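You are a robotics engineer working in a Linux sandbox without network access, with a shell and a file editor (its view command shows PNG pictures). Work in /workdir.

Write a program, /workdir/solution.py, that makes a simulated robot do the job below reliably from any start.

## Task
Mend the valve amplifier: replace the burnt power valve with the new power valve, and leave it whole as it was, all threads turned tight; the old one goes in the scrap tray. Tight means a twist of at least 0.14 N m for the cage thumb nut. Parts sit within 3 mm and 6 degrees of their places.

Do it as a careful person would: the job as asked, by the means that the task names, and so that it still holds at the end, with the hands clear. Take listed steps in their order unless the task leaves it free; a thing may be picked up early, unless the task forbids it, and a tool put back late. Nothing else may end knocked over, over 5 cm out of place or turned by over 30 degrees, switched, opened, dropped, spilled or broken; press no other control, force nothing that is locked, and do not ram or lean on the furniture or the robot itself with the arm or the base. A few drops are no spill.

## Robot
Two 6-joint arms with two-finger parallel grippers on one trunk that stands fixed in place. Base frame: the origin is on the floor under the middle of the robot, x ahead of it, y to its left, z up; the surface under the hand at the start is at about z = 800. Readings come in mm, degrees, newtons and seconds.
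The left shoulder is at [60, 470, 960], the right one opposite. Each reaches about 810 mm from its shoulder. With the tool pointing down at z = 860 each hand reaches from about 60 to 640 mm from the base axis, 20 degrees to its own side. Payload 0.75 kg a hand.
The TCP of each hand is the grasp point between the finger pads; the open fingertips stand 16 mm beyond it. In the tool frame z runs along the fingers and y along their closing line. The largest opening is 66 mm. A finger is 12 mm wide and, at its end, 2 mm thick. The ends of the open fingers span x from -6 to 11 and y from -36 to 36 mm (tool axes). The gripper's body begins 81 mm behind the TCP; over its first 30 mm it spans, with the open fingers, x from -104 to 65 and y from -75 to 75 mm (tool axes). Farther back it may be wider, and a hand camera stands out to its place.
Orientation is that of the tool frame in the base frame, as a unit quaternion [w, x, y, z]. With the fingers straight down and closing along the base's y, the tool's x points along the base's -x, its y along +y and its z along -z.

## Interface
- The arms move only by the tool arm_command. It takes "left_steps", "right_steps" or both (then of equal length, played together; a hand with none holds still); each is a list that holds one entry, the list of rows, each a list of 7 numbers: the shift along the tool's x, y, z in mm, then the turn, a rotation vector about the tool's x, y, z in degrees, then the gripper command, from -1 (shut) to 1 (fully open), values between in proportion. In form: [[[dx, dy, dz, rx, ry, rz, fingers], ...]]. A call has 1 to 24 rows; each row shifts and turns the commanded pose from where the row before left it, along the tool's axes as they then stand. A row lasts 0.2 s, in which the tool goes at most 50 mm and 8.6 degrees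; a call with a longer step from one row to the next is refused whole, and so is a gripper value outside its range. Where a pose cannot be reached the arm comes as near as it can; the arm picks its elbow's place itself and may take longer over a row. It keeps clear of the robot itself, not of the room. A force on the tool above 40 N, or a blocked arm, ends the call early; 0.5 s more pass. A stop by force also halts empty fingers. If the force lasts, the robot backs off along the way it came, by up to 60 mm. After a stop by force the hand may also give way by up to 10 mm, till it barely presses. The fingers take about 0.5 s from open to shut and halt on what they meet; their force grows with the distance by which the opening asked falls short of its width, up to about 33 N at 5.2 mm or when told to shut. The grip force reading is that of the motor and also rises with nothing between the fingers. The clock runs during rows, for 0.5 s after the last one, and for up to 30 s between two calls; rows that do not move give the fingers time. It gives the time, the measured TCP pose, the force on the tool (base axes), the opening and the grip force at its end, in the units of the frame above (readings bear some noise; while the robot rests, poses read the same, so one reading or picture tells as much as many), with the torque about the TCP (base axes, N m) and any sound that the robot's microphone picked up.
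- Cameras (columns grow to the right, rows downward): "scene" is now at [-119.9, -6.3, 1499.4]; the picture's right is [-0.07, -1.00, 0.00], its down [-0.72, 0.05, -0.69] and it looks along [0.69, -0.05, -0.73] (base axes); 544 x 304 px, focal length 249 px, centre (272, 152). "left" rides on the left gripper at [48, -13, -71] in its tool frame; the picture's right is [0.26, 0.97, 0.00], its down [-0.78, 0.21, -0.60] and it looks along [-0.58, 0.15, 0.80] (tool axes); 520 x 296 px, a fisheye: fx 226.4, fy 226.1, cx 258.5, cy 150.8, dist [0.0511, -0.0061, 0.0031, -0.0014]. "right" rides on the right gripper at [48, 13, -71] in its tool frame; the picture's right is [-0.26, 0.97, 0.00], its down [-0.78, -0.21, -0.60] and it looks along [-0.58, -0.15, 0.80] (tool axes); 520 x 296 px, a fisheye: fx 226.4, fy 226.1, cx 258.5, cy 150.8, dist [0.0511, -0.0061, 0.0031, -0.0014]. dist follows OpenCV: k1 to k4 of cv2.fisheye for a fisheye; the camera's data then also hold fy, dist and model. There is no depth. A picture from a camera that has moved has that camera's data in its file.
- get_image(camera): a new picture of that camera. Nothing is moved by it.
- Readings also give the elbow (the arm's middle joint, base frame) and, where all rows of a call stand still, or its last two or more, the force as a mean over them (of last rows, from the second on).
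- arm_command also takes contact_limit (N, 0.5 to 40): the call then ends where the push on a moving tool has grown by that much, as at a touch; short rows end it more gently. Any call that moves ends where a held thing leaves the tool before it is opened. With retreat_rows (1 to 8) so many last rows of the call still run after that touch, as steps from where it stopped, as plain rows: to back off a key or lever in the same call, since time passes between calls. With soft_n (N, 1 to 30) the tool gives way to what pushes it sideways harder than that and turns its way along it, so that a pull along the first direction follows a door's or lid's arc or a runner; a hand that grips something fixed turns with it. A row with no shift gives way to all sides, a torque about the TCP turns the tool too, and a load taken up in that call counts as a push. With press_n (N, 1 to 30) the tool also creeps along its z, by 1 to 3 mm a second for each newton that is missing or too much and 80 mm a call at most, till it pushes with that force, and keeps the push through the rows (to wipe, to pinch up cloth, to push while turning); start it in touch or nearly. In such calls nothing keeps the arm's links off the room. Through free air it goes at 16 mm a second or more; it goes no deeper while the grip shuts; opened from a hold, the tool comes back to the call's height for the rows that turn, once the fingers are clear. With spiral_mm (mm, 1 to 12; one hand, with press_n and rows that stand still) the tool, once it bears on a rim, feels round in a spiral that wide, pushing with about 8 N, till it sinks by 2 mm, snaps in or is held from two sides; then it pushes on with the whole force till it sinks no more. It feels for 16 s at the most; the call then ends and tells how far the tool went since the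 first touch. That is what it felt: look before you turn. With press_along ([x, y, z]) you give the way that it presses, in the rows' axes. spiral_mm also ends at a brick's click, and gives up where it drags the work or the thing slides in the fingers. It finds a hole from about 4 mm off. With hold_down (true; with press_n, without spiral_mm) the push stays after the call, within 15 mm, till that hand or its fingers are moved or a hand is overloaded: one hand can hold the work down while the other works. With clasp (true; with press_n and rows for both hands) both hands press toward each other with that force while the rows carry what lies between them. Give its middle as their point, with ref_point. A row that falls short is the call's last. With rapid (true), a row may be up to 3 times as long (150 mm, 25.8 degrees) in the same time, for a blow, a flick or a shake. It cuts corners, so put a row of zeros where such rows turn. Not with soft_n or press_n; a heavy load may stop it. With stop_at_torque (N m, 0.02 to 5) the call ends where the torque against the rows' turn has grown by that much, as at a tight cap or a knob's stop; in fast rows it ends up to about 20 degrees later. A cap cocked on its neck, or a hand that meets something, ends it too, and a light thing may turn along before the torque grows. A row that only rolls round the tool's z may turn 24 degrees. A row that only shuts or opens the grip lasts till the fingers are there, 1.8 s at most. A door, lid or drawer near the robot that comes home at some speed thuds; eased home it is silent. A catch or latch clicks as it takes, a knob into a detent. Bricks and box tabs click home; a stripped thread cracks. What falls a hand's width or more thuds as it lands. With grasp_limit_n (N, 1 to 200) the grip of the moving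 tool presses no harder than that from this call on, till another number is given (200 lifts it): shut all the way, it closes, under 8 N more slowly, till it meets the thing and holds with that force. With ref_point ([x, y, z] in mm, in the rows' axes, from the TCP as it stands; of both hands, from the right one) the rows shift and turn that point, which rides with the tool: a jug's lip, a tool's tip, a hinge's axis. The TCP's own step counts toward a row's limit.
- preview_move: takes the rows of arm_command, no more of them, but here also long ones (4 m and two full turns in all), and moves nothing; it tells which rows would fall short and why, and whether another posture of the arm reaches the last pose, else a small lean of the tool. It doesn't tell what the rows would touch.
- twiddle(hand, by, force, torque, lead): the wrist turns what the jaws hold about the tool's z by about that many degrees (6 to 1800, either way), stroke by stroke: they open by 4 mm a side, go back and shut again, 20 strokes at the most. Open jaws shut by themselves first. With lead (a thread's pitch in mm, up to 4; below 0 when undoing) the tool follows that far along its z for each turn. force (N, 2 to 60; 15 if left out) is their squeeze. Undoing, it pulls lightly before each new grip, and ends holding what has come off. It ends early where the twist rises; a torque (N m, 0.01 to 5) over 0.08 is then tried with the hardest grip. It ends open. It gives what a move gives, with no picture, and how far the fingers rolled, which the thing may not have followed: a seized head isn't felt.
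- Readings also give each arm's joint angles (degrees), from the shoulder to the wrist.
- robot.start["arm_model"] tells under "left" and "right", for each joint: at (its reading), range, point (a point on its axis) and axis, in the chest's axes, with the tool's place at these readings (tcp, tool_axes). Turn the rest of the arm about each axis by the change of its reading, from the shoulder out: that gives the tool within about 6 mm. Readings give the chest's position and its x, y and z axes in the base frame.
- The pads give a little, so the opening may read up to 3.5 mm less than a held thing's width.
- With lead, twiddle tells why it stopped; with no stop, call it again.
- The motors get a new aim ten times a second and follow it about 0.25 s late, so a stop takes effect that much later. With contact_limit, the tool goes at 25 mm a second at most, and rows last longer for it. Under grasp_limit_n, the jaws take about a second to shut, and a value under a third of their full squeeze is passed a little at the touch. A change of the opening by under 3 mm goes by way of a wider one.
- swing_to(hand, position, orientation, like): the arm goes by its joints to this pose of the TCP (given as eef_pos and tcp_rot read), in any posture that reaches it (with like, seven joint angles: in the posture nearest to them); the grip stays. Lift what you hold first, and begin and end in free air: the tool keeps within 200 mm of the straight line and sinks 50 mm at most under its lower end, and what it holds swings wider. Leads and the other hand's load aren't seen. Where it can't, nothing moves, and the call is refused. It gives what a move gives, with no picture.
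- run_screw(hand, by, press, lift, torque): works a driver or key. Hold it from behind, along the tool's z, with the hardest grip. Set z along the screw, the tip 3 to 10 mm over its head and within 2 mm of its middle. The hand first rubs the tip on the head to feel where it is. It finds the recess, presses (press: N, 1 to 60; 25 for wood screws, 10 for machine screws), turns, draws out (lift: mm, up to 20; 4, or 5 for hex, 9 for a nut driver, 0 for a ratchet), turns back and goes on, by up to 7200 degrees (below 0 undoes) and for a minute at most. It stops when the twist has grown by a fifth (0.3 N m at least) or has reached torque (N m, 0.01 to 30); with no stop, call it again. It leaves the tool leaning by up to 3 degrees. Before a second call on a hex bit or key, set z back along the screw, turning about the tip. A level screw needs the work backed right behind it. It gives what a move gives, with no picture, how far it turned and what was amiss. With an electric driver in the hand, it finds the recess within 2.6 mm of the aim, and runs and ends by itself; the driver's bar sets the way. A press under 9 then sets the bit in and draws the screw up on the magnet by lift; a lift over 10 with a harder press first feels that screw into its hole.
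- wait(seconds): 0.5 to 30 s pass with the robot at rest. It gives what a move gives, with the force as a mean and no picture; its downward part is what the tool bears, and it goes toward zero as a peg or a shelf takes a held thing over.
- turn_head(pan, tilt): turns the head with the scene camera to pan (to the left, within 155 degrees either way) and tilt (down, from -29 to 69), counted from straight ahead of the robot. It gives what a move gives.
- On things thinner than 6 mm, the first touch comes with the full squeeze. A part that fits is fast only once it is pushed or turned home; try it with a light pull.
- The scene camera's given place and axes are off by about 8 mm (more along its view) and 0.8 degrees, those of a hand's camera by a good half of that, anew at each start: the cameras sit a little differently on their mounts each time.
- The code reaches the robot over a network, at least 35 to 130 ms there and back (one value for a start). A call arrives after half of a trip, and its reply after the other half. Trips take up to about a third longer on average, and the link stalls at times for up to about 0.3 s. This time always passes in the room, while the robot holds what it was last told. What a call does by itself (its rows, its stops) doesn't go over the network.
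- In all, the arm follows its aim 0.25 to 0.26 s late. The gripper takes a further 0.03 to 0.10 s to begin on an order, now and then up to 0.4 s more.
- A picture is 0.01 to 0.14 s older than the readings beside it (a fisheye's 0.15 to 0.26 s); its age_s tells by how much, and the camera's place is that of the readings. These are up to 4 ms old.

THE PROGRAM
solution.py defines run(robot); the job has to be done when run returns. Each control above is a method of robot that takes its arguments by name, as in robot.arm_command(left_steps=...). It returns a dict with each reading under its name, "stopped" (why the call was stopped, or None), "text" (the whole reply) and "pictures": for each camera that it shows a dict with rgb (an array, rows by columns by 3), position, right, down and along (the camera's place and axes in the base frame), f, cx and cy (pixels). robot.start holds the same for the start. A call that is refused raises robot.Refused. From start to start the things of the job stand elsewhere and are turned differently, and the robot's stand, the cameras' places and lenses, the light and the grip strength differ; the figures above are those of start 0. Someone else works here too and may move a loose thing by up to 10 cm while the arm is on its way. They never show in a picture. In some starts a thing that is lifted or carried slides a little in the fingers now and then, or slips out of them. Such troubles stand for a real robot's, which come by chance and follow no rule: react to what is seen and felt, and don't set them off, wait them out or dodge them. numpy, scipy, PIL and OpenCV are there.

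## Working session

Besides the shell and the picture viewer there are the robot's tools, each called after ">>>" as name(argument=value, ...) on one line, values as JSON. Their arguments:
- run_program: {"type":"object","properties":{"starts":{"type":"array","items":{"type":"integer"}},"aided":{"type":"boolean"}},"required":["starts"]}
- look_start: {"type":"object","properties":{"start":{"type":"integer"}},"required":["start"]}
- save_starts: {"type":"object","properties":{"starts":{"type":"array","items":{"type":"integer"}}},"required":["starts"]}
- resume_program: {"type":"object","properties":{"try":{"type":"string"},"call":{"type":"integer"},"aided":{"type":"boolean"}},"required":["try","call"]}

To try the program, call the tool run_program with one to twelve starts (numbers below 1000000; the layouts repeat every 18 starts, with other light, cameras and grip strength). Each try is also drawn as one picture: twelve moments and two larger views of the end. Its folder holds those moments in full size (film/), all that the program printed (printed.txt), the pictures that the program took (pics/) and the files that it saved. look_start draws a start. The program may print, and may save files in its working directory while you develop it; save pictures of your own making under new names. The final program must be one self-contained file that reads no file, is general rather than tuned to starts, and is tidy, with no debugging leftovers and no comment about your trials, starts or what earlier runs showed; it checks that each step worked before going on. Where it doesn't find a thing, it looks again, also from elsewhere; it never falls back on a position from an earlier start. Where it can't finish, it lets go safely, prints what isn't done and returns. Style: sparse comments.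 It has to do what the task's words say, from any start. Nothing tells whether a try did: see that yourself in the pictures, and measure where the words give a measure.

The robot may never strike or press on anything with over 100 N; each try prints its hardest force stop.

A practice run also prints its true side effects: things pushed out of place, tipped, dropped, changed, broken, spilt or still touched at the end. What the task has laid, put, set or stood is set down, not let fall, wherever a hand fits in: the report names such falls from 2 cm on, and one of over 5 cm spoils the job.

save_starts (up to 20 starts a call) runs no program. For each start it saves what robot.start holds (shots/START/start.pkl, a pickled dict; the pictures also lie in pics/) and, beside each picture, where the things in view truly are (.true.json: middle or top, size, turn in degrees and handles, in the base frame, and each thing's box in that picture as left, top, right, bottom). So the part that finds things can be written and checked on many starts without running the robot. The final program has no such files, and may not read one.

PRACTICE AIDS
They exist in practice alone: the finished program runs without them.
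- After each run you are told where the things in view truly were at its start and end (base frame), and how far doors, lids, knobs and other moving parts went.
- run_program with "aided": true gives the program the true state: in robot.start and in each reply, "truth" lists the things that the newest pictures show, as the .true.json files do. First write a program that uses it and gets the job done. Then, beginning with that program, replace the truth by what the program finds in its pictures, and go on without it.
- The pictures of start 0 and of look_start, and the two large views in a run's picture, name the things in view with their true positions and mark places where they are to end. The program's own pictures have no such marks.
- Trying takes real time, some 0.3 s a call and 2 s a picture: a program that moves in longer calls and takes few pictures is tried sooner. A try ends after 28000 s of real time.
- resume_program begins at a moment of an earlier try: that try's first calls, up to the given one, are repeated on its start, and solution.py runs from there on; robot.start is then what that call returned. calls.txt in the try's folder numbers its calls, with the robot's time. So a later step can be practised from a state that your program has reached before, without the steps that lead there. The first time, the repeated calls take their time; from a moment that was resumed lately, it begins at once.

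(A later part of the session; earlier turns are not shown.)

>>> run_program(starts=[1920,2015,2226,2244,2262,2231,2249,2250])

```text
start 1920: the program ran to its end; ended at 2388 s after 1159 calls; force stops 0; side effects: none; picture: runs/060_start1920/film.png
truly, at the start (base frame, mm): valve cage middle [455.0, 180.0, 900.0], turned -90.0 degrees; power valve middle [455.0, 207.0, 895.0], turned -90.0 degrees; power valve middle [674.0, -59.0, 815.0], turned -9.0 degrees; cage thumb nut middle [455.0, 268.0, 864.0], turned -90.0 degrees; cage thumb nut middle [455.0, 92.0, 864.0], turned -90.0 degrees; burnt power valve middle [455.0, 153.0, 895.0], turned -90.0 degrees; scrap tray top [427.0, -31.0, 813.0], turned 47.0 degrees; scrap tray middle [427.0, -31.0, 821.0], turned 47.0 degrees; valve amplifier middle [475.0, 180.0, 854.0], turned -90.0 degrees; amplifier service board middle [460.0, 180.0, 812.0], turned -90.0 degrees; pickup bobbin middle [625.0, 190.0, 807.0], turned -87.0 degrees; pick punch lever middle [653.0, -150.0, 880.0], turned to -0.0 degrees (shut 0.0, open 10.0); cell tester middle [650.0, 330.0, 814.0], turned -90.0 degrees; plastic card middle [640.0, -40.0, 801.0], turned -89.0 degrees; guitar bridge middle [630.0, 75.0, 806.0], turned -90.0 degrees; jack plug middle [618.0, 450.0, 807.0], turned -90.0 degrees
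truly, at the end (base frame, mm): valve cage middle [453.0, 180.0, 900.0], turned -91.0 degrees; power valve middle [453.0, 207.0, 895.0], turned -91.0 degrees; power valve middle [453.0, 153.0, 895.0], turned 48.0 degrees; cage thumb nut middle [454.0, 268.0, 864.0], turned -85.0 degrees; cage thumb nut middle [452.0, 92.0, 864.0], turned -22.0 degrees; burnt power valve middle [430.0, -26.0, 828.0], turned 122.0 degrees; scrap tray top [428.0, -31.0, 813.0], turned 47.0 degrees; valve amplifier middle [473.0, 180.0, 854.0], turned -91.0 degrees; amplifier service board middle [461.0, 180.0, 812.0], turned -90.0 degrees
truly, parts that move: pick punch lever turns from 0 (shut) to 10 (open) degrees: -0 at the start, -0 to -0 on the way, -0 at the end; cell tester test button slides from 0 (shut) to 3 (open) mm: -0 at the start, -0 to -0 on the way, -0 at the end; top spares drawers spares drawer slides from 0 (shut) to 328 (open) mm: 0 at the start, 0 to 0 on the way, 0 at the end; ultrasonic cleaner start button slides from 0 (shut) to 3 (open) mm: -0 at the start, -0 to -0 on the way, -0 at the end; ukulele g string slides from 0 (shut) to 2 (open) mm: -0 at the start, -0 to -0 on the way, -0 at the end; ukulele c string slides from 0 (shut) to 2 (open) mm: -0 at the start, -0 to -0 on the way, -0 at the end
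Trying again, as the new valve is not where it was.
Trying again, as the new valve is not where it was.
A thumb nut is tight, at 0.31 N m.
A thumb nut is tight, at 0.28 N m.

start 2015: the program ran to its end; ended at 1864 s after 879 calls; force stops 0; side effects: none; picture: runs/060_start2015/film.png
truly, at the start (base frame, mm): valve cage middle [355.0, -20.0, 900.0], turned -90.0 degrees; power valve middle [355.0, 7.0, 895.0], turned -90.0 degrees; power valve middle [460.0, -193.0, 824.0], turned -19.0 degrees; cage thumb nut middle [355.0, 68.0, 864.0], turned -90.0 degrees; cage thumb nut middle [355.0, -108.0, 864.0], turned -90.0 degrees; burnt power valve middle [355.0, -47.0, 895.0], turned -90.0 degrees; scrap tray top [321.0, -205.0, 813.0], turned 97.0 degrees; pick punch lever middle [553.0, -350.0, 880.0], turned to -0.0 degrees (shut 0.0, open 10.0); valve amplifier middle [375.0, -20.0, 854.0], turned -90.0 degrees; pick punch middle [585.0, -350.0, 837.0], turned -90.0 degrees; plastic card middle [540.0, -240.0, 801.0], turned -89.0 degrees; scrap tray middle [321.0, -205.0, 821.0], turned 97.0 degrees; amplifier service board middle [360.0, -20.0, 812.0], turned -90.0 degrees; felt polishing pad middle [550.0, -480.0, 820.0], turned -90.0 degrees; plastic card middle [605.0, -240.0, 801.0], turned -91.0 degrees; guitar bridge middle [530.0, -125.0, 806.0], turned -90.0 degrees
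truly, at the end (base frame, mm): valve cage middle [355.0, -19.0, 900.0], turned -90.0 degrees; power valve middle [355.0, 7.0, 895.0], turned -90.0 degrees; power valve middle [355.0, -47.0, 895.0], turned -123.0 degrees; cage thumb nut middle [355.0, 68.0, 864.0], turned -47.0 degrees; cage thumb nut middle [355.0, -108.0, 864.0], turned -110.0 degrees; burnt power valve middle [325.0, -203.0, 828.0], turned -174.0 degrees; scrap tray top [322.0, -205.0, 813.0], turned 97.0 degrees; amplifier leaflet middle [355.0, 493.0, 933.0], turned -90.0 degrees; scrap tray middle [322.0, -205.0, 821.0], turned 97.0 degrees; pick punch lever middle [553.0, -350.0, 880.0], turned to -0.0 degrees (shut 0.0, open 10.0); jack plug middle [518.0, 385.0, 807.0], turned -90.0 degrees; jack plug middle [518.0, 425.0, 807.0], turned -90.0 degrees
truly, parts that move: pick punch lever turns from 0 (shut) to 10 (open) degrees: -0 at the start, -0 to -0 on the way, -0 at the end; cell tester test button slides from 0 (shut) to 3 (open) mm: -0 at the start, -0 to -0 on the way, -0 at the end
Trying again, as the new valve has moved.
Trying again, as there is no free way for the right hand.
Trying again, as there is no free way for the right hand.
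Trying again, as there is no free way for the right hand.
Trying again, as there is no free way for the right hand.
Trying again, as there is no free way for the right hand.
Trying again, as there is no free way for the right hand.
Trying again, as there is no free way for the right hand.
Trying again, as the new valve needs another grip.
A thumb nut is tight, at 0.33 N m.
A thumb nut is tight, at 0.33 N m.

start 2226: the program ran to its end; ended at 2229 s after 1006 calls; force stops 0; side effects: none; picture: runs/060_start2226/film.png
truly, at the start (base frame, mm): valve cage middle [455.0, 180.0, 900.0], turned -90.0 degrees; power valve middle [455.0, 207.0, 895.0], turned -90.0 degrees; power valve middle [674.0, -59.0, 815.0], turned -9.0 degrees; cage thumb nut middle [455.0, 268.0, 864.0], turned -90.0 degrees; cage thumb nut middle [455.0, 92.0, 864.0], turned -90.0 degrees; burnt power valve middle [455.0, 153.0, 895.0], turned -90.0 degrees; scrap tray top [427.0, -31.0, 813.0], turned 47.0 degrees; valve amplifier middle [475.0, 180.0, 854.0], turned -90.0 degrees; scrap tray middle [427.0, -31.0, 821.0], turned 47.0 degrees; amplifier service board middle [460.0, 180.0, 812.0], turned -90.0 degrees; cell tester middle [650.0, 330.0, 814.0], turned -90.0 degrees; pickup bobbin middle [625.0, 190.0, 807.0], turned -87.0 degrees; jack plug middle [618.0, 450.0, 807.0], turned -90.0 degrees; jack plug middle [618.0, 490.0, 807.0], turned -90.0 degrees; pickup bobbin middle [675.0, 190.0, 807.0], turned -88.0 degrees; rechargeable cell middle [738.0, 300.0, 811.0], turned -90.0 degrees
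truly, at the end (base frame, mm): valve cage middle [454.0, 179.0, 900.0], turned -89.0 degrees; power valve middle [453.0, 206.0, 895.0], turned -89.0 degrees; power valve middle [454.0, 152.0, 895.0], turned -82.0 degrees; cage thumb nut middle [452.0, 267.0, 864.0], turned -89.0 degrees; cage thumb nut middle [455.0, 91.0, 864.0], turned -107.0 degrees; burnt power valve middle [433.0, -34.0, 827.0], turned -75.0 degrees; scrap tray top [427.0, -30.0, 813.0], turned 47.0 degrees; valve amplifier middle [473.0, 179.0, 854.0], turned -89.0 degrees
truly, parts that move: pick punch lever turns from 0 (shut) to 10 (open) degrees: -0 at the start, -0 to -0 on the way, -0 at the end; cell tester test button slides from 0 (shut) to 3 (open) mm: -0 at the start, -0 to -0 on the way, -0 at the end; top spares drawers spares drawer slides from 0 (shut) to 328 (open) mm: 0 at the start, 0 to 0 on the way, 0 at the end; ultrasonic cleaner start button slides from 0 (shut) to 3 (open) mm: -0 at the start, -0 to -0 on the way, -0 at the end
Trying again, as the left hand was stopped: stopped in row 6 (left hand): the held thing left the tool; the commanded pose is now the measured one.
Trying again, as the new valve has moved.
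Trying again, as the new valve needs another grip.
A thumb nut is tight, at 0.30 N m.
A thumb nut is tight, at 0.31 N m.

start 2244: the program ran to its end; ended at 2128 s after 966 calls; force stops 0; side effects: none; picture: runs/060_start2244/film.png
truly, at the start (base frame, mm): valve cage middle [455.0, 180.0, 900.0], turned -90.0 degrees; power valve middle [455.0, 207.0, 895.0], turned -90.0 degrees; power valve middle [674.0, -59.0, 815.0], turned -9.0 degrees; cage thumb nut middle [455.0, 268.0, 864.0], turned -90.0 degrees; cage thumb nut middle [455.0, 92.0, 864.0], turned -90.0 degrees; burnt power valve middle [455.0, 153.0, 895.0], turned -90.0 degrees; scrap tray top [427.0, -31.0, 813.0], turned 47.0 degrees; scrap tray middle [427.0, -31.0, 821.0], turned 47.0 degrees; valve amplifier middle [475.0, 180.0, 854.0], turned -90.0 degrees; amplifier service board middle [460.0, 180.0, 812.0], turned -90.0 degrees; pick punch lever middle [653.0, -150.0, 880.0], turned to -0.0 degrees (shut 0.0, open 10.0); plastic card middle [640.0, -40.0, 801.0], turned -89.0 degrees
truly, at the end (base frame, mm): valve cage middle [453.0, 179.0, 900.0], turned -91.0 degrees; power valve middle [454.0, 206.0, 895.0], turned -91.0 degrees; power valve middle [453.0, 152.0, 895.0], turned 26.0 degrees; cage thumb nut middle [455.0, 267.0, 864.0], turned -67.0 degrees; cage thumb nut middle [453.0, 91.0, 864.0], turned 168.0 degrees; burnt power valve middle [433.0, -30.0, 828.0], turned 132.0 degrees; scrap tray top [428.0, -31.0, 813.0], turned 47.0 degrees; valve amplifier middle [474.0, 179.0, 854.0], turned -91.0 degrees; amplifier service board middle [461.0, 180.0, 812.0], turned -90.0 degrees
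truly, parts that move: pick punch lever turns from 0 (shut) to 10 (open) degrees: -0 at the start, -0 to -0 on the way, -0 at the end; cell tester test button slides from 0 (shut) to 3 (open) mm: -0 at the start, -0 to -0 on the way, -0 at the end; top spares drawers spares drawer slides from 0 (shut) to 328 (open) mm: 0 at the start, 0 to 0 on the way, 0 at the end; ultrasonic cleaner start button slides from 0 (shut) to 3 (open) mm: -0 at the start, -0 to -0 on the way, -0 at the end
Trying again, as the new valve has moved.
Trying again, as the new valve needs another grip.
A thumb nut is tight, at 0.26 N m.
A thumb nut is tight, at 0.36 N m.

start 2262: the program ran to its end; ended at 2026 s after 924 calls; force stops 0; side effects: none; picture: runs/060_start2262/film.png
truly, at the start (base frame, mm): valve cage middle [455.0, 180.0, 900.0], turned -90.0 degrees; power valve middle [455.0, 207.0, 895.0], turned -90.0 degrees; power valve middle [674.0, -59.0, 815.0], turned -9.0 degrees; cage thumb nut middle [455.0, 268.0, 864.0], turned -90.0 degrees; cage thumb nut middle [455.0, 92.0, 864.0], turned -90.0 degrees; burnt power valve middle [455.0, 153.0, 895.0], turned -90.0 degrees; scrap tray top [427.0, -31.0, 813.0], turned 47.0 degrees; scrap tray middle [427.0, -31.0, 821.0], turned 47.0 degrees; valve amplifier middle [475.0, 180.0, 854.0], turned -90.0 degrees; amplifier service board middle [460.0, 180.0, 812.0], turned -90.0 degrees; cell tester middle [650.0, 330.0, 814.0], turned -90.0 degrees; jack plug middle [618.0, 450.0, 807.0], turned -90.0 degrees; jack plug middle [618.0, 490.0, 807.0], turned -90.0 degrees; amplifier leaflet middle [460.0, 691.0, 933.0], turned -93.0 degrees; pick punch lever middle [653.0, -150.0, 880.0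], turned to -0.0 degrees (shut 0.0, open 10.0); guitar bridge middle [630.0, 75.0, 806.0], turned -90.0 degrees
truly, at the end (base frame, mm): valve cage middle [455.0, 179.0, 900.0], turned -90.0 degrees; power valve middle [455.0, 206.0, 895.0], turned -90.0 degrees; power valve middle [454.0, 152.0, 895.0], turned -65.0 degrees; cage thumb nut middle [455.0, 267.0, 864.0], turned -98.0 degrees; cage thumb nut middle [454.0, 91.0, 864.0], turned -50.0 degrees; burnt power valve middle [430.0, -26.0, 827.0], turned 121.0 degrees; scrap tray top [428.0, -31.0, 813.0], turned 47.0 degrees; valve amplifier middle [475.0, 179.0, 854.0], turned -90.0 degrees
truly, parts that move: pick punch lever turns from 0 (shut) to 10 (open) degrees: -0 at the start, -0 to -0 on the way, -0 at the end; cell tester test button slides from 0 (shut) to 3 (open) mm: -0 at the start, -0 to -0 on the way, -0 at the end; top spares drawers spares drawer slides from 0 (shut) to 328 (open) mm: 0 at the start, 0 to 0 on the way, 0 at the end; ultrasonic cleaner start button slides from 0 (shut) to 3 (open) mm: -0 at the start, -0 to -0 on the way, -0 at the end
Trying again, as the new valve has moved.
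Trying again, as the new valve needs another grip.
A thumb nut is tight, at 0.25 N m.
A thumb nut is tight, at 0.29 N m.

start 2231: the program ran to its end; ended at 1767 s after 725 calls; force stops 0; side effects: none; picture: runs/060_start2231/film.png
truly, at the start (base frame, mm): valve cage middle [355.0, -20.0, 900.0], turned -90.0 degrees; power valve middle [355.0, 7.0, 895.0], turned -90.0 degrees; power valve middle [460.0, -193.0, 824.0], turned -19.0 degrees; cage thumb nut middle [355.0, 68.0, 864.0], turned -90.0 degrees; cage thumb nut middle [355.0, -108.0, 864.0], turned -90.0 degrees; burnt power valve middle [355.0, -47.0, 895.0], turned -90.0 degrees; scrap tray top [321.0, -205.0, 813.0], turned 97.0 degrees; valve amplifier middle [375.0, -20.0, 854.0], turned -90.0 degrees; amplifier service board middle [360.0, -20.0, 812.0], turned -90.0 degrees; scrap tray middle [321.0, -205.0, 821.0], turned 97.0 degrees; pickup bobbin middle [525.0, -10.0, 807.0], turned -87.0 degrees; cell tester middle [550.0, 130.0, 814.0], turned -90.0 degrees; pick punch lever middle [553.0, -350.0, 880.0], turned to -0.0 degrees (shut 0.0, open 10.0); jack plug middle [518.0, 250.0, 807.0], turned -90.0 degrees; pickup bobbin middle [575.0, -10.0, 807.0], turned -88.0 degrees; guitar bridge middle [530.0, -125.0, 806.0], turned -90.0 degrees
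truly, at the end (base frame, mm): valve cage middle [356.0, -461.0, 847.0], turned 0.0 degrees; power valve middle [354.0, 7.0, 895.0], turned -90.0 degrees; power valve middle [384.0, -193.0, 844.0], turned 98.0 degrees; cage thumb nut middle [390.0, 67.0, 860.0], turned 140.0 degrees; cage thumb nut middle [391.0, -108.0, 860.0], turned -34.0 degrees; burnt power valve middle [322.0, -204.0, 828.0], turned -174.0 degrees; scrap tray top [321.0, -205.0, 813.0], turned 97.0 degrees; amplifier leaflet middle [355.0, 493.0, 933.0], turned -90.0 degrees; scrap tray middle [321.0, -205.0, 821.0], turned 97.0 degrees; pick punch lever middle [553.0, -350.0, 880.0], turned to -0.0 degrees (shut 0.0, open 10.0); jack plug middle [518.0, 385.0, 807.0], turned -90.0 degrees; jack plug middle [518.0, 425.0, 807.0], turned -90.0 degrees
truly, parts that move: pick punch lever turns from 0 (shut) to 10 (open) degrees: -0 at the start, -0 to -0 on the way, -0 at the end; cell tester test button slides from 0 (shut) to 3 (open) mm: -0 at the start, -0 to -0 on the way, -0 at the end; valve tester heater knob turns from 0 (shut) to 120 (open) degrees: 0 at the start, 0 to 0 on the way, 0 at the end; ultrasonic cleaner start button slides from 0 (shut) to 3 (open) mm: -0 at the start, -0 to -0 on the way, -0 at the end
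Trying again, as the new valve has moved.
Trying again, as the right hand was stopped: stopped in row 12 (right hand): the held thing left the tool; the commanded pose is now the measured one.
Trying again, as the new valve is not where it was.
Trying again, as the new valve is not where it was.
Giving up, as the new valve can't be found. Not done: fit the new valve; put the cage back; screw a thumb nut on tight; screw a thumb nut on tight; draw the hands clear.

start 2249: the program ran to its end; ended at 1621 s after 741 calls; force stops 0; side effects: none; picture: runs/060_start2249/film.png
truly, at the start (base frame, mm): valve cage middle [355.0, -20.0, 900.0], turned -90.0 degrees; power valve middle [355.0, 7.0, 895.0], turned -90.0 degrees; power valve middle [460.0, -193.0, 824.0], turned -19.0 degrees; cage thumb nut middle [355.0, 68.0, 864.0], turned -90.0 degrees; cage thumb nut middle [355.0, -108.0, 864.0], turned -90.0 degrees; burnt power valve middle [355.0, -47.0, 895.0], turned -90.0 degrees; scrap tray top [321.0, -205.0, 813.0], turned 97.0 degrees; valve amplifier middle [375.0, -20.0, 854.0], turned -90.0 degrees; pick punch lever middle [553.0, -350.0, 880.0], turned to -0.0 degrees (shut 0.0, open 10.0); scrap tray middle [321.0, -205.0, 821.0], turned 97.0 degrees; amplifier service board middle [360.0, -20.0, 812.0], turned -90.0 degrees; plastic card middle [540.0, -240.0, 801.0], turned -89.0 degrees; guitar bridge middle [530.0, -125.0, 806.0], turned -90.0 degrees; pick punch middle [585.0, -350.0, 837.0], turned -90.0 degrees; plastic card middle [605.0, -240.0, 801.0], turned -91.0 degrees; brass slide middle [600.0, -125.0, 825.0], turned -90.0 degrees
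truly, at the end (base frame, mm): valve cage middle [354.0, -19.0, 900.0], turned -90.0 degrees; power valve middle [354.0, 7.0, 895.0], turned -90.0 degrees; power valve middle [354.0, -47.0, 895.0], turned 109.0 degrees; cage thumb nut middle [354.0, 68.0, 864.0], turned 6.0 degrees; cage thumb nut middle [354.0, -108.0, 864.0], turned -69.0 degrees; burnt power valve middle [325.0, -203.0, 828.0], turned -174.0 degrees; scrap tray top [322.0, -204.0, 813.0], turned 97.0 degrees; amplifier leaflet middle [355.0, 493.0, 933.0], turned -90.0 degrees; scrap tray middle [322.0, -204.0, 821.0], turned 97.0 degrees; pick punch lever middle [553.0, -350.0, 880.0], turned to -0.0 degrees (shut 0.0, open 10.0); jack plug middle [518.0, 385.0, 807.0], turned -90.0 degrees
truly, parts that move: pick punch lever turns from 0 (shut) to 10 (open) degrees: -0 at the start, -0 to -0 on the way, -0 at the end; cell tester test button slides from 0 (shut) to 3 (open) mm: -0 at the start, -0 to -0 on the way, -0 at the end
Trying again, as the right hand was stopped: out of reach.
A thumb nut is tight, at 0.29 N m.
A thumb nut is tight, at 0.26 N m.

start 2250: the program ran to its end; ended at 2461 s after 1346 calls; force stops 0; side effects: none; picture: runs/060_start2250/film.png
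truly, at the start (base frame, mm): valve cage middle [355.0, 80.0, 900.0], turned -90.0 degrees; power valve middle [355.0, 107.0, 895.0], turned -90.0 degrees; power valve middle [490.0, -143.0, 839.0], turned 159.0 degrees; cage thumb nut middle [355.0, 168.0, 864.0], turned -90.0 degrees; cage thumb nut middle [355.0, -8.0, 864.0], turned -90.0 degrees; burnt power valve middle [355.0, 53.0, 895.0], turned -90.0 degrees; scrap tray top [352.0, -142.0, 813.0], turned 121.0 degrees; valve amplifier middle [375.0, 80.0, 854.0], turned -90.0 degrees; amplifier service board middle [360.0, 80.0, 812.0], turned -90.0 degrees; scrap tray middle [352.0, -142.0, 821.0], turned 121.0 degrees; pickup bobbin middle [525.0, 90.0, 807.0], turned -87.0 degrees; cell tester middle [550.0, 230.0, 814.0], turned -90.0 degrees; pickup bobbin middle [575.0, 90.0, 807.0], turned -88.0 degrees; guitar bridge middle [530.0, -25.0, 806.0], turned -90.0 degrees; pick punch lever middle [553.0, -250.0, 880.0], turned to -0.0 degrees (shut 0.0, open 10.0); jack plug middle [518.0, 350.0, 807.0], turned -90.0 degrees
truly, at the end (base frame, mm): valve cage middle [353.0, 79.0, 900.0], turned -91.0 degrees; power valve middle [352.0, 106.0, 895.0], turned -91.0 degrees; power valve middle [352.0, 52.0, 895.0], turned -176.0 degrees; cage thumb nut middle [353.0, 167.0, 864.0], turned -77.0 degrees; cage thumb nut middle [351.0, -9.0, 864.0], turned -97.0 degrees; burnt power valve middle [357.0, -139.0, 827.0], turned -150.0 degrees; scrap tray top [352.0, -142.0, 813.0], turned 120.0 degrees; amplifier leaflet middle [360.0, 581.0, 933.0], turned -92.0 degrees; scrap tray middle [352.0, -142.0, 821.0], turned 120.0 degrees; pick punch lever middle [553.0, -250.0, 880.0], turned to -0.0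 degrees (shut 0.0, open 10.0); valve amplifier middle [372.0, 79.0, 854.0], turned -91.0 degrees; jack plug middle [518.0, 390.0, 807.0], turned -90.0 degrees; jack plug middle [518.0, 350.0, 807.0], turned -90.0 degrees
truly, parts that move: pick punch lever turns from 0 (shut) to 10 (open) degrees: -0 at the start, -0 to -0 on the way, -0 at the end; cell tester test button slides from 0 (shut) to 3 (open) mm: -0 at the start, -0 to -0 on the way, -0 at the end; top spares drawers spares drawer slides from 0 (shut) to 328 (open) mm: 0 at the start, 0 to 0 on the way, 0 at the end
Trying again, as the new valve needs another grip.
Trying again, as the cage needs another grip.
Trying again, as the thumb nut needs another grip.
A thumb nut is tight, at 0.29 N m.
A thumb nut is tight, at 0.28 N m.
```

```bash
cd /workdir; ls; cat build.sh; ls runs | tail -12; grep -v ' look ' runs/060_start2231/notes.txt | sed 's/  */ /g' | cut -c1-200 | tail -70
```

```text
__pycache__
ampfit.py
ampfit2.py
amptest.py
boardtest.py
build.sh
bundle.py
bundle0.py
bundle2.py
bundle3.py
bundle4.py
cagefit.py
dbg.py
dettest.py
dev.py
fingerfit.py
fingerfit2.py
kin.py
lag.py
lag2.py
mont.py
motion.py
old
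pics
plantest.py
replay.py
runs
shapefit.py
shapefit2.py
shots
solution.py
src
start0
t.py
t_12.py
t_12b.py
t_12c.py
t_12d.py
t_12e.py
t_12f.py
t_12g.py
t_a.py
t_cache.py
t_cage.py
t_cage2.py
t_cage3.py
t_cage4.py
t_cal.py
t_cal2.py
t_cal3.py
t_cal4.py
t_cal5.py
t_cal6.py
t_cast.py
t_check.py
t_conf.py
t_fill.py
t_fill2.py
t_force.py
t_hand.py
t_hand2.py
t_hop.py
t_leaf.py
t_leaf2.py
t_mc.py
t_mc2.py
t_mosaic.py
t_path.py
t_plate.py
t_punch.py
t_punch2.py
t_punch3.py
t_set.py
t_slides.py
t_tip0.py
t_tip1.py
t_tip2.py
t_tip3.py
t_tip4.py
t_tray.py
t_verify.py
tmp
tr2.py
tr3.py
trueread.py
up.py
#!/bin/sh
# usage: build.sh parts...
cd /workdir/src; cat a_base.py b_cam.py c_fit.py d_things.py e_arm.py $(for p in "$@"; do echo $p.py; done) > ../solution.py; cd ..; python3 -m py_compile solution.py
058_start2053
058_start2091
058_start2205
059_start1920
060_start1920
060_start2015
060_start2226
060_start2231
060_start2244
060_start2249
060_start2250
060_start2262
 [307] plan(cage board) -> (right T[ 0. -3.19 83.15]/[-119.3 -119.3 -15.7] T[ -0.87 0.11 852.7 ]/[ 0. -0. 0.3] 1.00) T=T[ -0.87 0.11 852.7 ]/[0. 0. 0.3]
 [313] check(cage ) -> None T=T[ -0.77 -0.01 852.72]/[-0. 0. 0.2] fit 173 0.47 slid 0.47 [0.01 0. ] m 0.67
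 [318] check(cage 1.50) -> None T=T[ -0.61 -0.17 852.76]/[-0. 0. 0.2] fit 233 0.52 slid 0.51 [0.13 0. ] m 0.7
 [325] close(cage right) -> None held=T[-0.01 -3.75 82.4 ]/[-119.3 -119.1 -15.8] F [ 1.3 1.4 -0.1] o 51.1
 [329] check_held(cage) -> held=T[-0.08 -3.4 82.25]/[-119.3 -119.1 -15.9] F [3.1 3.4 0.7] o 51.1 fit 271 0.55 slid 0.56 [0.09 0.16]
 [333] check_held(cage) -> held=T[-0.14 -3.21 82.25]/[-119.3 -119.2 -15.9] F [ 0.7 -0.3 -1.8] o 51.1 fit 362 0.71 slid 0.72 [0.06 0.11]
 [337] check_held(cage) -> held=T[-0.16 -3.14 82.24]/[-119.3 -119.2 -15.9] F [-0.2 0.1 -1.4] o 51.1 fit 359 0.71 slid 0.7 [0.03 0.06]
 [340] lower(cage 4) -> 0.24 held=T[-0.16 -3.14 82.24]/[-119.3 -119.2 -15.9] F [ 1.3 -2.7 12. ] o 51.1
 [341] put(cage board 0.00) -> right T=T[ 0. -440. 800.]/[ 0. 0. 90.]
 [344] check(cage ) -> None T=T[ 1.18 -440.85 800.05]/[-0. 0. 90.2] fit 282 0.68 slid 0.69 [0.01 0. ] m 0.84
== [344] t=797 step 6 tell which valve is burnt
== [347] t=804 step 7 put the burnt valve in the tray
 [350] check(scrap tray ) -> None T=T[ -32.99 -183.95 808.34]/[-0. 0. 96.3] fit 60 0.67 slid 0.89 [1.24 0.17] m 0.88
 [350] tray_is_filled() -> False
 [350] plan(burnt valve scrap tray) -> (right T[-3.55 0. 55.86]/[ 0. 120. 0.] T[ -0.71 -26.6 855.5 ]/[ 0. -0. -7.2] 1.00) T=T[ -0.71 -26.6 855.5 ]/[0. 0. 0.3]
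 [354] check(burnt valve ) -> None T=T[ -0.68 -26.66 855.5 ]/[ 0. -0. -7.1] fit 50 0.54 slid 0.59 [1.3 0. ] m 0.77
 [358] check(burnt valve 1.50) -> None T=T[ -0.71 -26.75 855.52]/[ 0. -0. -7.1] fit 83 0.69 slid 0.67 [0.07 0. ] m 0.81
 [361] close(burnt valve right) -> None held=T[-3.71 -0. 56.91]/[ -0.1 120.2 -0. ] F [-1. -2.1 0.4] o 25.6
 [363] SOUND pop
 [366] check_held(burnt valve) -> held=T[-3.77 -0.14 56.81]/[ -0.1 120.2 -0.1] F [ 0.3 2.5 -1.1] o 25.6 fit 100 0.73 slid 0.75 [0.22 0.12]
 [370] check_held(burnt valve) -> held=T[-3.76 -0.15 56.8 ]/[ -0.1 120.2 -0.1] F [ 0.8 -0.9 -1.1] o 25.6 fit 84 0.62 slid 0.62 [0.45 0.5 ]
 [370] check(scrap tray ) -> None T=T[ -33.42 -185.59 808.38]/[ 0. 0. 96.5] fit 90 0.86 slid 0.85 [0.13 0.04] m 0.46
 [375] check_held(burnt valve) -> held=T[-3.75 -0.09 56.77]/[ -0.1 120.2 -0.1] F [ 0.3 -0.3 -0.2] o 25.6 fit 77 0.6 slid 0.6 [0.18 0.18]
 [378] lower(burnt valve 4) -> 2.29 held=T[-3.75 -0.09 56.77]/[ -0.1 120.2 -0.1] F [-1.7 -1.4 7.5] o 25.6
 [379] put(burnt valve scrap tray 0.00) -> right T=T[ -37.91 -146.37 828.06]/[ 65.8 73.8 -63.6]
 [384] check(scrap tray ) -> None T=T[ -33.44 -185.42 808.43]/[ 0. 0. 96.6] fit 68 0.78 slid 0.82 [0.72 0.06] m 0.5
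 [384] tray_is_filled() -> True
== [384] t=887 step 8 fit the new valve
 [384] plan(new valve amplifier) -> (right T[-2.48 0. 66.38]/[ 0. 130. 0.] T[ 117.33 -135.83 824.03]/[ 83.6 59.6 -82.4] 1.00) T=T[ 117.33 -135.83 824.03]/[ 83.6 59.6 -82.4]
 [388] check(new valve ) -> None T=T[ 114.98 -134.15 824. ]/[ 85.3 58.2 -84. ] fit 10 0.16 slid 0.54 [2.84 2.31] m 0.7
 [390] recover() -> None
== [390] t=904 step 8 fit the new valve
 [390] plan(new valve amplifier) -> (right T[11.47 0. 60.66]/[ -0. -110. -0.] T[ 114.98 -134.15 824. ]/[ 66.3 -65. 36.2] 1.00) T=T[ 114.98 -134.15 824. ]/[ 85.3 58.2 -84. ]
 [394] check(new valve ) -> None T=T[ 114.7 -133.94 824.12]/[ 66.8 -64.6 36.7] fit 34 0.5 slid 0.43 [1.63 4.46] m 0.47
 [399] check(new valve 1.50) -> None T=T[ 114.67 -134.1 824.39]/[ 67. -64.6 36.8] fit 32 0.42 slid 0.42 [1.53 4.38] m 0.36
 [402] close(new valve right) -> None held=T[11.21 0. 61.03]/[ -0.1 -109.8 0.1] F [-0.9 -0.3 0.9] o 25.6
 [406] check_held(new valve) -> held=T[11.21 0. 61.03]/[ -0.1 -109.8 0.1] F [-0.2 -0.4 -0.6] o 25.6 fit 19 0.25 slid 0.29 [1.53 0.61]
 [407] STOPPED stopped in row 12 (right hand): the held thing left the tool; the commanded pose is now the measured one
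 [407] put !! Trouble('the right hand was stopped: stopped in row 12 (right hand): the held thing left the tool; the commanded pose is now the measured one')
 [410] recover() -> None
== [410] t=962 step 8 fit the new valve
 [417] confirm(new valve 0) -> False T=T[ 42.58 -112.62 818.65]/[ 59.8 -51.7 87.7]
 [456] confirm(new valve 0.20) -> False T=T[ 42.58 -112.62 818.65]/[ 59.8 -51.7 87.7]
 [465] confirm(new valve 0.20) -> False T=T[ 42.58 -112.62 818.65]/[ 59.8 -51.7 87.7]
 [469] confirm(new valve 0.20) -> False T=T[ 42.58 -112.62 818.65]/[ 59.8 -51.7 87.7]
 [498] confirm(new valve 0.30) -> True T=T[ 55.12 -179.9 822.57]/[ 124.1 4.6 -126.1]
 [498] find(new valve) -> None T=T[ 55.12 -179.9 822.57]/[ 124.1 4.6 -126.1]
 [498] plan(new valve amplifier) -> (right T[-10.26 0. 65.16]/[ 0. 100. 0.] T[ 55.12 -179.9 822.57]/[ 124.1 4.6 -126.1] 1.00) T=T[ 55.12 -179.9 822.57]/[ 124.1 4.6 -126.1]
 [503] check !! Trouble('the new valve is not where it was') m 0.59 [np.float64(0.02), np.float64(0.48)]
 [505] recover() -> None
== [505] t=1227 step 8 fit the new valve
 [515] confirm(new valve 0) -> False T=T[ 55.12 -179.9 822.57]/[ 124.1 4.6 -126.1]
 [527] confirm(new valve 0) -> False T=T[ 55.12 -179.9 822.57]/[ 124.1 4.6 -126.1]
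 [557] confirm(new valve 0.20) -> False T=T[ 55.12 -179.9 822.57]/[ 124.1 4.6 -126.1]
 [561] confirm(new valve 0.20) -> False T=T[ 55.12 -179.9 822.57]/[ 124.1 4.6 -126.1]
 [586] confirm(new valve 0.30) -> False T=T[ 55.12 -179.9 822.57]/[ 124.1 4.6 -126.1]
 [604] confirm(new valve 0.30) -> True T=T[ 67.19 -180.04 824.78]/[ 121.5 13.9 -118.9]
 [604] find(new valve) -> None T=T[ 67.19 -180.04 824.78]/[ 121.5 13.9 -118.9]
 [604] plan(new valve amplifier) -> (right T[-10.26 0. 47.16]/[ 0. 100. 0.] T[ 67.19 -180.04 824.78]/[ 121.5 13.9 -118.9] 1.00) T=T[ 67.19 -180.04 824.78]/[ 121.5 13.9 -118.9]
 [609] check !! Trouble('the new valve is not where it was') m 0.63 [np.float64(0.08), np.float64(0.36)]
 [611] recover() -> None
== [611] t=1491 step 8 fit the new valve
 [630] confirm(new valve 0) -> False T=T[ 67.19 -180.04 824.78]/[ 121.5 13.9 -118.9]
 [652] confirm(new valve 0.20) -> False T=T[ 67.19 -180.04 824.78]/[ 121.5 13.9 -118.9]
 [658] confirm(new valve 0.20) -> False T=T[ 67.19 -180.04 824.78]/[ 121.5 13.9 -118.9]
 [668] confirm(new valve 0.20) -> False T=T[ 67.19 -180.04 824.78]/[ 121.5 13.9 -118.9]
 [706] confirm(new valve 0.30) -> False T=T[ 67.19 -180.04 824.78]/[ 121.5 13.9 -118.9]
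 [722] find !! Lost("the new valve can't be found")
 [724] recover() -> None
calls 725 cpu 294.589642309 clock 1766.6 MB 272
```

```bash
cd /workdir; cat src/f_bench.py
```

```text
class Thing:
    """A loose thing. It stands at T or rides in an arm's hand at held. If it is astray, T is where it was last."""

    def __init__(self, name, shape, T=None):
        self.name, self.shape, self.T = name, shape, T
        self.shell = shell(shape.hulls, 8)
        self.centre = shape.hulls[0].points.mean(0)
        self.arm, self.held, self.astray = None, None, T is None
        self.home, self.scenes, self.tried = T, [], []

    @property
    def now(self):
        return self.arm.tool @ self.held if self.arm else self.T


class Obstacles:
    def __init__(self, solids):
        self.planes = np.vstack([s.planes - (0, 0, 0, s.radius) for s in solids]).astype(np.float32)
        self.starts = np.cumsum([0] + [len(s.planes) for s in solids[:-1]])

    def distance(self, points):
        heights = self.planes[:, :3] @ points.T.astype(np.float32) + self.planes[:, 3:]
        return np.maximum.reduceat(heights, self.starts).min(0)

    def room(self, arm, q, opening, load=None, extra=0.0):
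        """The least gap round the hand, its load and the forearm, as a share of the gap that is needed there."""
        T, joints, _ = arm.kin.frames(q + arm.errors[:6])
        jaws = JAWS + np.outer(np.sign(JAWS[:, 1]), EY) * (opening / 2 - 10)
        hand = np.vstack([PALM * (1, np.sign(arm.nominal_mount[1, 3]), 1), jaws])
        needed = 1.2 + 0.045 * (TIP - hand[:, 2])
        if load is not None:
            hand, needed = np.vstack([hand, load]), np.r_[needed, np.full(len(load), 3.0)]
        points, needed = np.vstack([apply(T, hand), np.linspace(joints[2], joints[3], 8)]), np.r_[needed, np.full(8, 60)]
        to_room = self.distance(apply(arm.stand(arm.errors), points)) / (needed + extra)
        return min(to_room.min(), (OWN_BODY.distance(points[:len(hand)]) / (8 + extra / 2)).min())


OWN_BODY = Obstacles(BODY)


class Bench:
    """What stands where, and how the hands get about among it. One hand is out at a time."""

    def __init__(self, robot):
        self.robot = robot
        self.arms = [Arm(robot, side) for side in SIDES]
        self.board = Thing("board", Shape(GROUND, GROUND + [MAT, HOLDER], [], []), pose())
        self.amp = Thing("amplifier", AMPLIFIER, pose())
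        self.things = [self.board, self.amp]

    def hulls(self, *but):
        return [s for t in self.things if t.T is not None and t not in but for s in placed(t.shape.hulls, t.T)]

    def obstacles(self, *but):
        return Obstacles(KEEP_OUT + self.hulls(*but))

    def scenery(self, view, but=None):
        return view.hand + [s for t in self.things if not t.astray and t is not but for s in placed(t.shape.hulls, t.now)]

    def level(self, point):
        """The height of the surface under a point."""
        x, y, _ = apply(inv(self.amp.T), point)
        if abs(x - 20) < 66 and abs(y) < 104.5:
            return DECK
        return BOARD if abs(point[0] - 5) < 110 and abs(point[1]) < 270 else BENCH

    def shift(self, thing, T):
        """Notes a thing's new pose. What stands on the amplifier goes with it."""
        if thing is self.amp:
            for other in self.things:
                if other.T is not None and other.T[2, 3] > DECK - 5:
                    other.T = T @ inv(thing.T) @ other.T
        thing.T, thing.astray = T, False

    def load(self, arm):
        return next((apply(t.held, t.shell) for t in self.things if t.arm is arm), None)

    def route(self, arm, q):
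        """A way by the joints, with the shoulder lifted on the way by as much as it takes."""
        obstacles, load = self.obstacles(), self.load(arm)
        room = lambda joints, extra=0: obstacles.room(arm, joints, arm.opening, load, extra)
        least = min(1.0, room(arm.q) - 0.1, room(q) - 0.1)
        t, ways = (1 - np.cos(np.linspace(0, np.pi, 45)[:, None])) / 2, []
        for lift in (0, 3, 6, 10, 14, 19, 25, 32, 40):
            path = arm.q + (3 - 2 * t) * t * t * (q - arm.q) - lift * np.sqrt(np.abs(np.sin(np.pi * t))) * np.eye(6)[1]
            poses = [arm.kin.forward(p) for p in path]
            along = np.r_[0, np.cumsum([np.hypot(*np.multiply(apart(A, B), (1, 4.5))) for A, B in zip(poses, poses[1:])])]
            extra = np.minimum(0.2 * np.minimum(along, along[-1] - along), 20)
            if path[:, 1].min() > arm.kin.low[1] + 2:
                ways.append((min(map(room, path, extra)), path, along))
                if ways[-1][0] >= least:
                    break
        gap, path, along = max(ways, key=lambda way: way[0])
        if gap < least - 0.45:
            raise Trouble(f"there is no free way for the {arm.side} hand")
        count = int(along[-1] / 33) + 2
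        marks = np.r_[0.3, 1:count, count - 0.3, count] / count * along[-1]
        return np.array([np.interp(marks, along, column) for column in path.T]).T

    def park(self, arm):
        if arm.out:
            arm.follow(self.route(arm, arm.home))

    def bring(self, arm, T, opening=None):
        for other in self.arms:
            if other is not arm:
                self.park(other)
        if opening and abs(opening - arm.opening) > 1.5:
            arm.grip(opening)
        arm.follow(self.route(arm, arm.joints(T)))

    def clear_of(self, arm, T, off=backed):
        """The nearest pose off T where the hand is clear of everything. A load always goes straight up."""
        obstacles, load, best = self.obstacles(), self.load(arm), T
        for mm in range(10, 160, 5):
            P = off(T, mm) if load is None else raised(T, mm)
            q = arm.joints(P)
            if arm.kin.margin(q) < 0:
                break
            best = P
            if min(obstacles.room(arm, q, opening, load, 9) for opening in (0, arm.opening)) >= 1:
                break
        return best

    def withdraw(self, arm, off=backed):
        arm.move(self.clear_of(arm, arm.tool, off), 10)

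    def look(self, arm):
        """A picture, in which the amplifier is followed too, since it slides at a light push."""
        view, T = arm.picture(), self.amp.T
        others, pivot = self.scenery(view, self.amp) + placed(FITTINGS, T), apply(T, EZ * DECK)
        lever = np.eye(6)
        lever[:3, 3:] = np.cross(pivot - view.T[:3, 3], np.eye(3))
        shake = lever @ spread(0.3, 0.1) @ lever.T

        def follow(mm, degrees, spans, start=None):
            slide = spread((mm, mm, 0), (0, 0, degrees))
            found = fit([(view, others)], CHASSIS, T, pivot, slide + shake, spans, start)
            return found._replace(T=twist(slide @ np.linalg.solve(slide + shake, move_about(found.T @ inv(T), pivot)), pivot) @ T)

        found = follow(0.4, 0.15, (4, 3, 2.5))
        if found.total > 50 and found.share < 0.6:
            start = best_move(view, placed(CHASSIS, T), others, lattice((15, 15, 0, 0, 0, 8), (1.5, 1.5, 1, 1, 1, 1)), pivot)[0] @ T
            wide = follow(6, 3, (5, 4, 3, 2.5), start)
            if wide.count > 40 and wide.share > max(0.6, found.share + 0.2):
                found = wide
        if found.count >= 25 and found.share >= 0.55:
            self.shift(self.amp, found.T)
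        return view

    def vantage(self, point, distance, unlike=(), but=None):
        """Brings a camera to see a point from the handiest side that differs from the given directions."""
        obstacles, screens, options = self.obstacles(), self.obstacles(but), []
        for arm, yaw, tilt in itertools.product(self.arms, range(0, 360, 20), (-25, -10, 5, 20)):
            R = rot(EZ, yaw) @ rot(EY, -tilt) @ DOWN
            T, along = arm.aim(point, distance, R), R @ arm.nominal_mount[:3, 2]
            q = arm.joints(T)
            if arm.kin.margin(q) > 4 and obstacles.room(arm, q, 66, self.load(arm), 20) > 1:
                hidden = screens.distance(point - np.outer(np.arange(25, distance, 10), along)).min() < 10
                alike = sum(max(along @ d - 0.75, 0) for d in unlike)
                busy = any(other.out for other in self.arms if other is not arm) + 9 * (self.load(arm) is not None)
                options.append((np.abs(q - arm.q).sum() / 300 + abs(tilt) / 40 + 4 * hidden + 12 * alike + busy, arm, T))
        if not options:
            if distance > 600:
                raise Trouble("no camera can get a view there")
            return self.vantage(point, distance + 40, unlike, but)
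        _, arm, T = min(options, key=lambda option: option[0])
        self.bring(arm, T)
        if self.load(arm) is None and arm.opening < 60:
            arm.grip(66)
        return arm

    def peek(self, point, distance, unlike=(), but=None):
        return self.look(self.vantage(np.array(point, float), distance, unlike, but))

    def over_home(self, thing, T):
        """How high a thing would stand over its own place; None if it would be elsewhere."""
        if thing.home is not None:
            x, y, z = (inv(self.amp.T @ thing.home) @ T)[:3, 3]
            return z if np.hypot(x, y) < 5 and T[2, 2] > 0.9 else None

    def candidates(self, thing, view):
        others, obstacles = self.scenery(view, thing), self.obstacles(thing, *(t for t in self.things if t.astray))
        if thing.shape is CAGE:
            poses = [T @ spin(180 * (T[:3, 0] @ thing.T[:3, 0] < 0)) for T in cage_sightings(view, others, self.level)]
        else:
            poses = sightings(view, thing.shape, others, self.level)
        cores = [hull.points.mean(0) for hull in thing.shape.hulls[:2]]
        depth = lambda T, points: -obstacles.distance(apply(T, points)).min()
        poses = [T for T in poses if depth(T, thing.shell) < 9 and depth(T, cores) < 0 and self.over_home(thing, T) is None]
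        for rise in () if thing.home is None else (0, 5, 10):
            T = raised(self.amp.T @ thing.home, rise)
            poses.append(fit([(view, others)], thing.shape.solids, T, T[:3, 3], spread((1, 1, 3), 0.03), (6, 4, 3, 2.5)).T)
        found = [(match(view, thing.shape, T, others), T) for T in poses]
        return sorted((sighting for sighting in found if sighting[0] > 0.25), key=lambda sighting: -sighting[0])

    def confirm(self, thing, point, credit):
        """Takes two close looks at a sighting, and keeps the pose that best suits both. With credit, edges count too."""
        distance, views, poses = 110 + np.ptp(thing.shell, axis=0).max() * 0.8, [], []
        for _ in range(2):
            views.append(self.peek(point, distance, [v.T[:3, 2] for v in views], thing))
            poses += [T for _, T in self.candidates(thing, views[-1]) if np.linalg.norm(apply(T, thing.centre) - point) < 40]
            if not poses:
                return False
            point = apply(poses[0], thing.centre)
        scenes, verdicts = [(view, self.scenery(view, thing)) for view in views], []
        for found in (refine(scenes, thing.shape, T, 3) for T in poses):
            scores = [match(view, thing.shape, found.T, others) for view, others in scenes]
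            if (score := (max(scores) + np.mean(scores)) / 2) + credit * found.share > 0.47:
                verdicts.append((score + found.share / 3, found.T))
        if verdicts:
            self.shift(thing, max(verdicts, key=lambda verdict: verdict[0])[1])
            thing.scenes = scenes
        return bool(verdicts)

    def find(self, thing):
        """Searches outward from where the thing was last, and then again from other sides."""
        last = SEARCH[0] if thing.T is None else tuple(apply(thing.T, thing.centre))
        points, seen = sorted({last, *SEARCH}, key=lambda p: np.linalg.norm(np.subtract(p, last))), {}
        for credit in (0, 0.2, 0.3):
            rejected = []
            for point in points:
                view = self.peek(point, 280, seen.setdefault(point, []), thing)
                seen[point].append(view.T[:3, 2])
                for score, T in self.candidates(thing, view):
                    spot = apply(T, thing.centre)
                    if score > 0.33 and all(np.linalg.norm(spot - other) > 30 for other in rejected):
                        if self.confirm(thing, spot, credit):
                            return
                        rejected.append(spot)
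        raise Lost(f"the {thing.name} can't be found")

    def calibrate(self, arm):
        """Learns an arm's errors from views of the amplifier in postures as unlike as can be."""
        obstacles = Obstacles(KEEP_OUT + self.hulls() + [box((-130, 400), (-400, 400), (BENCH, 890))])
        poses = [arm.aim(np.array((15, 0, 870)), 260, rot(EZ, yaw) @ rot(EY, lean) @ rot(EZ, roll) @ DOWN)
                 for yaw in range(0, 360, 45) for lean in (10, 35, 60) for roll in range(0, 360, 30)]
        tried, count = [], 0
        while count < 10:
            if len(tried) > count + 8:
                raise Lost(f"the {arm.side} camera doesn't recognise the amplifier")
            doubt, options = 1 / (1 + count), []
            for T in poses:
                q = arm.joints(T)
                steep = (T @ arm.nominal_mount)[2, 2] < -0.45 - 0.35 * doubt
                if steep and arm.kin.margin(q) > 6 and obstacles.room(arm, q, 66, None, 15 + 30 * doubt) > 1:
                    options.append((min([np.linalg.norm(q - other) for other in tried] + [200]) - np.linalg.norm(q - arm.q) / 4, T))
            self.bring(arm, max(options, key=lambda option: option[0])[1])
            tried.append(arm.q)
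            count += arm.learn_amplifier(12 * doubt)
        for _ in range(3):
            arm.revise()
        arm.lessons.clear()
```

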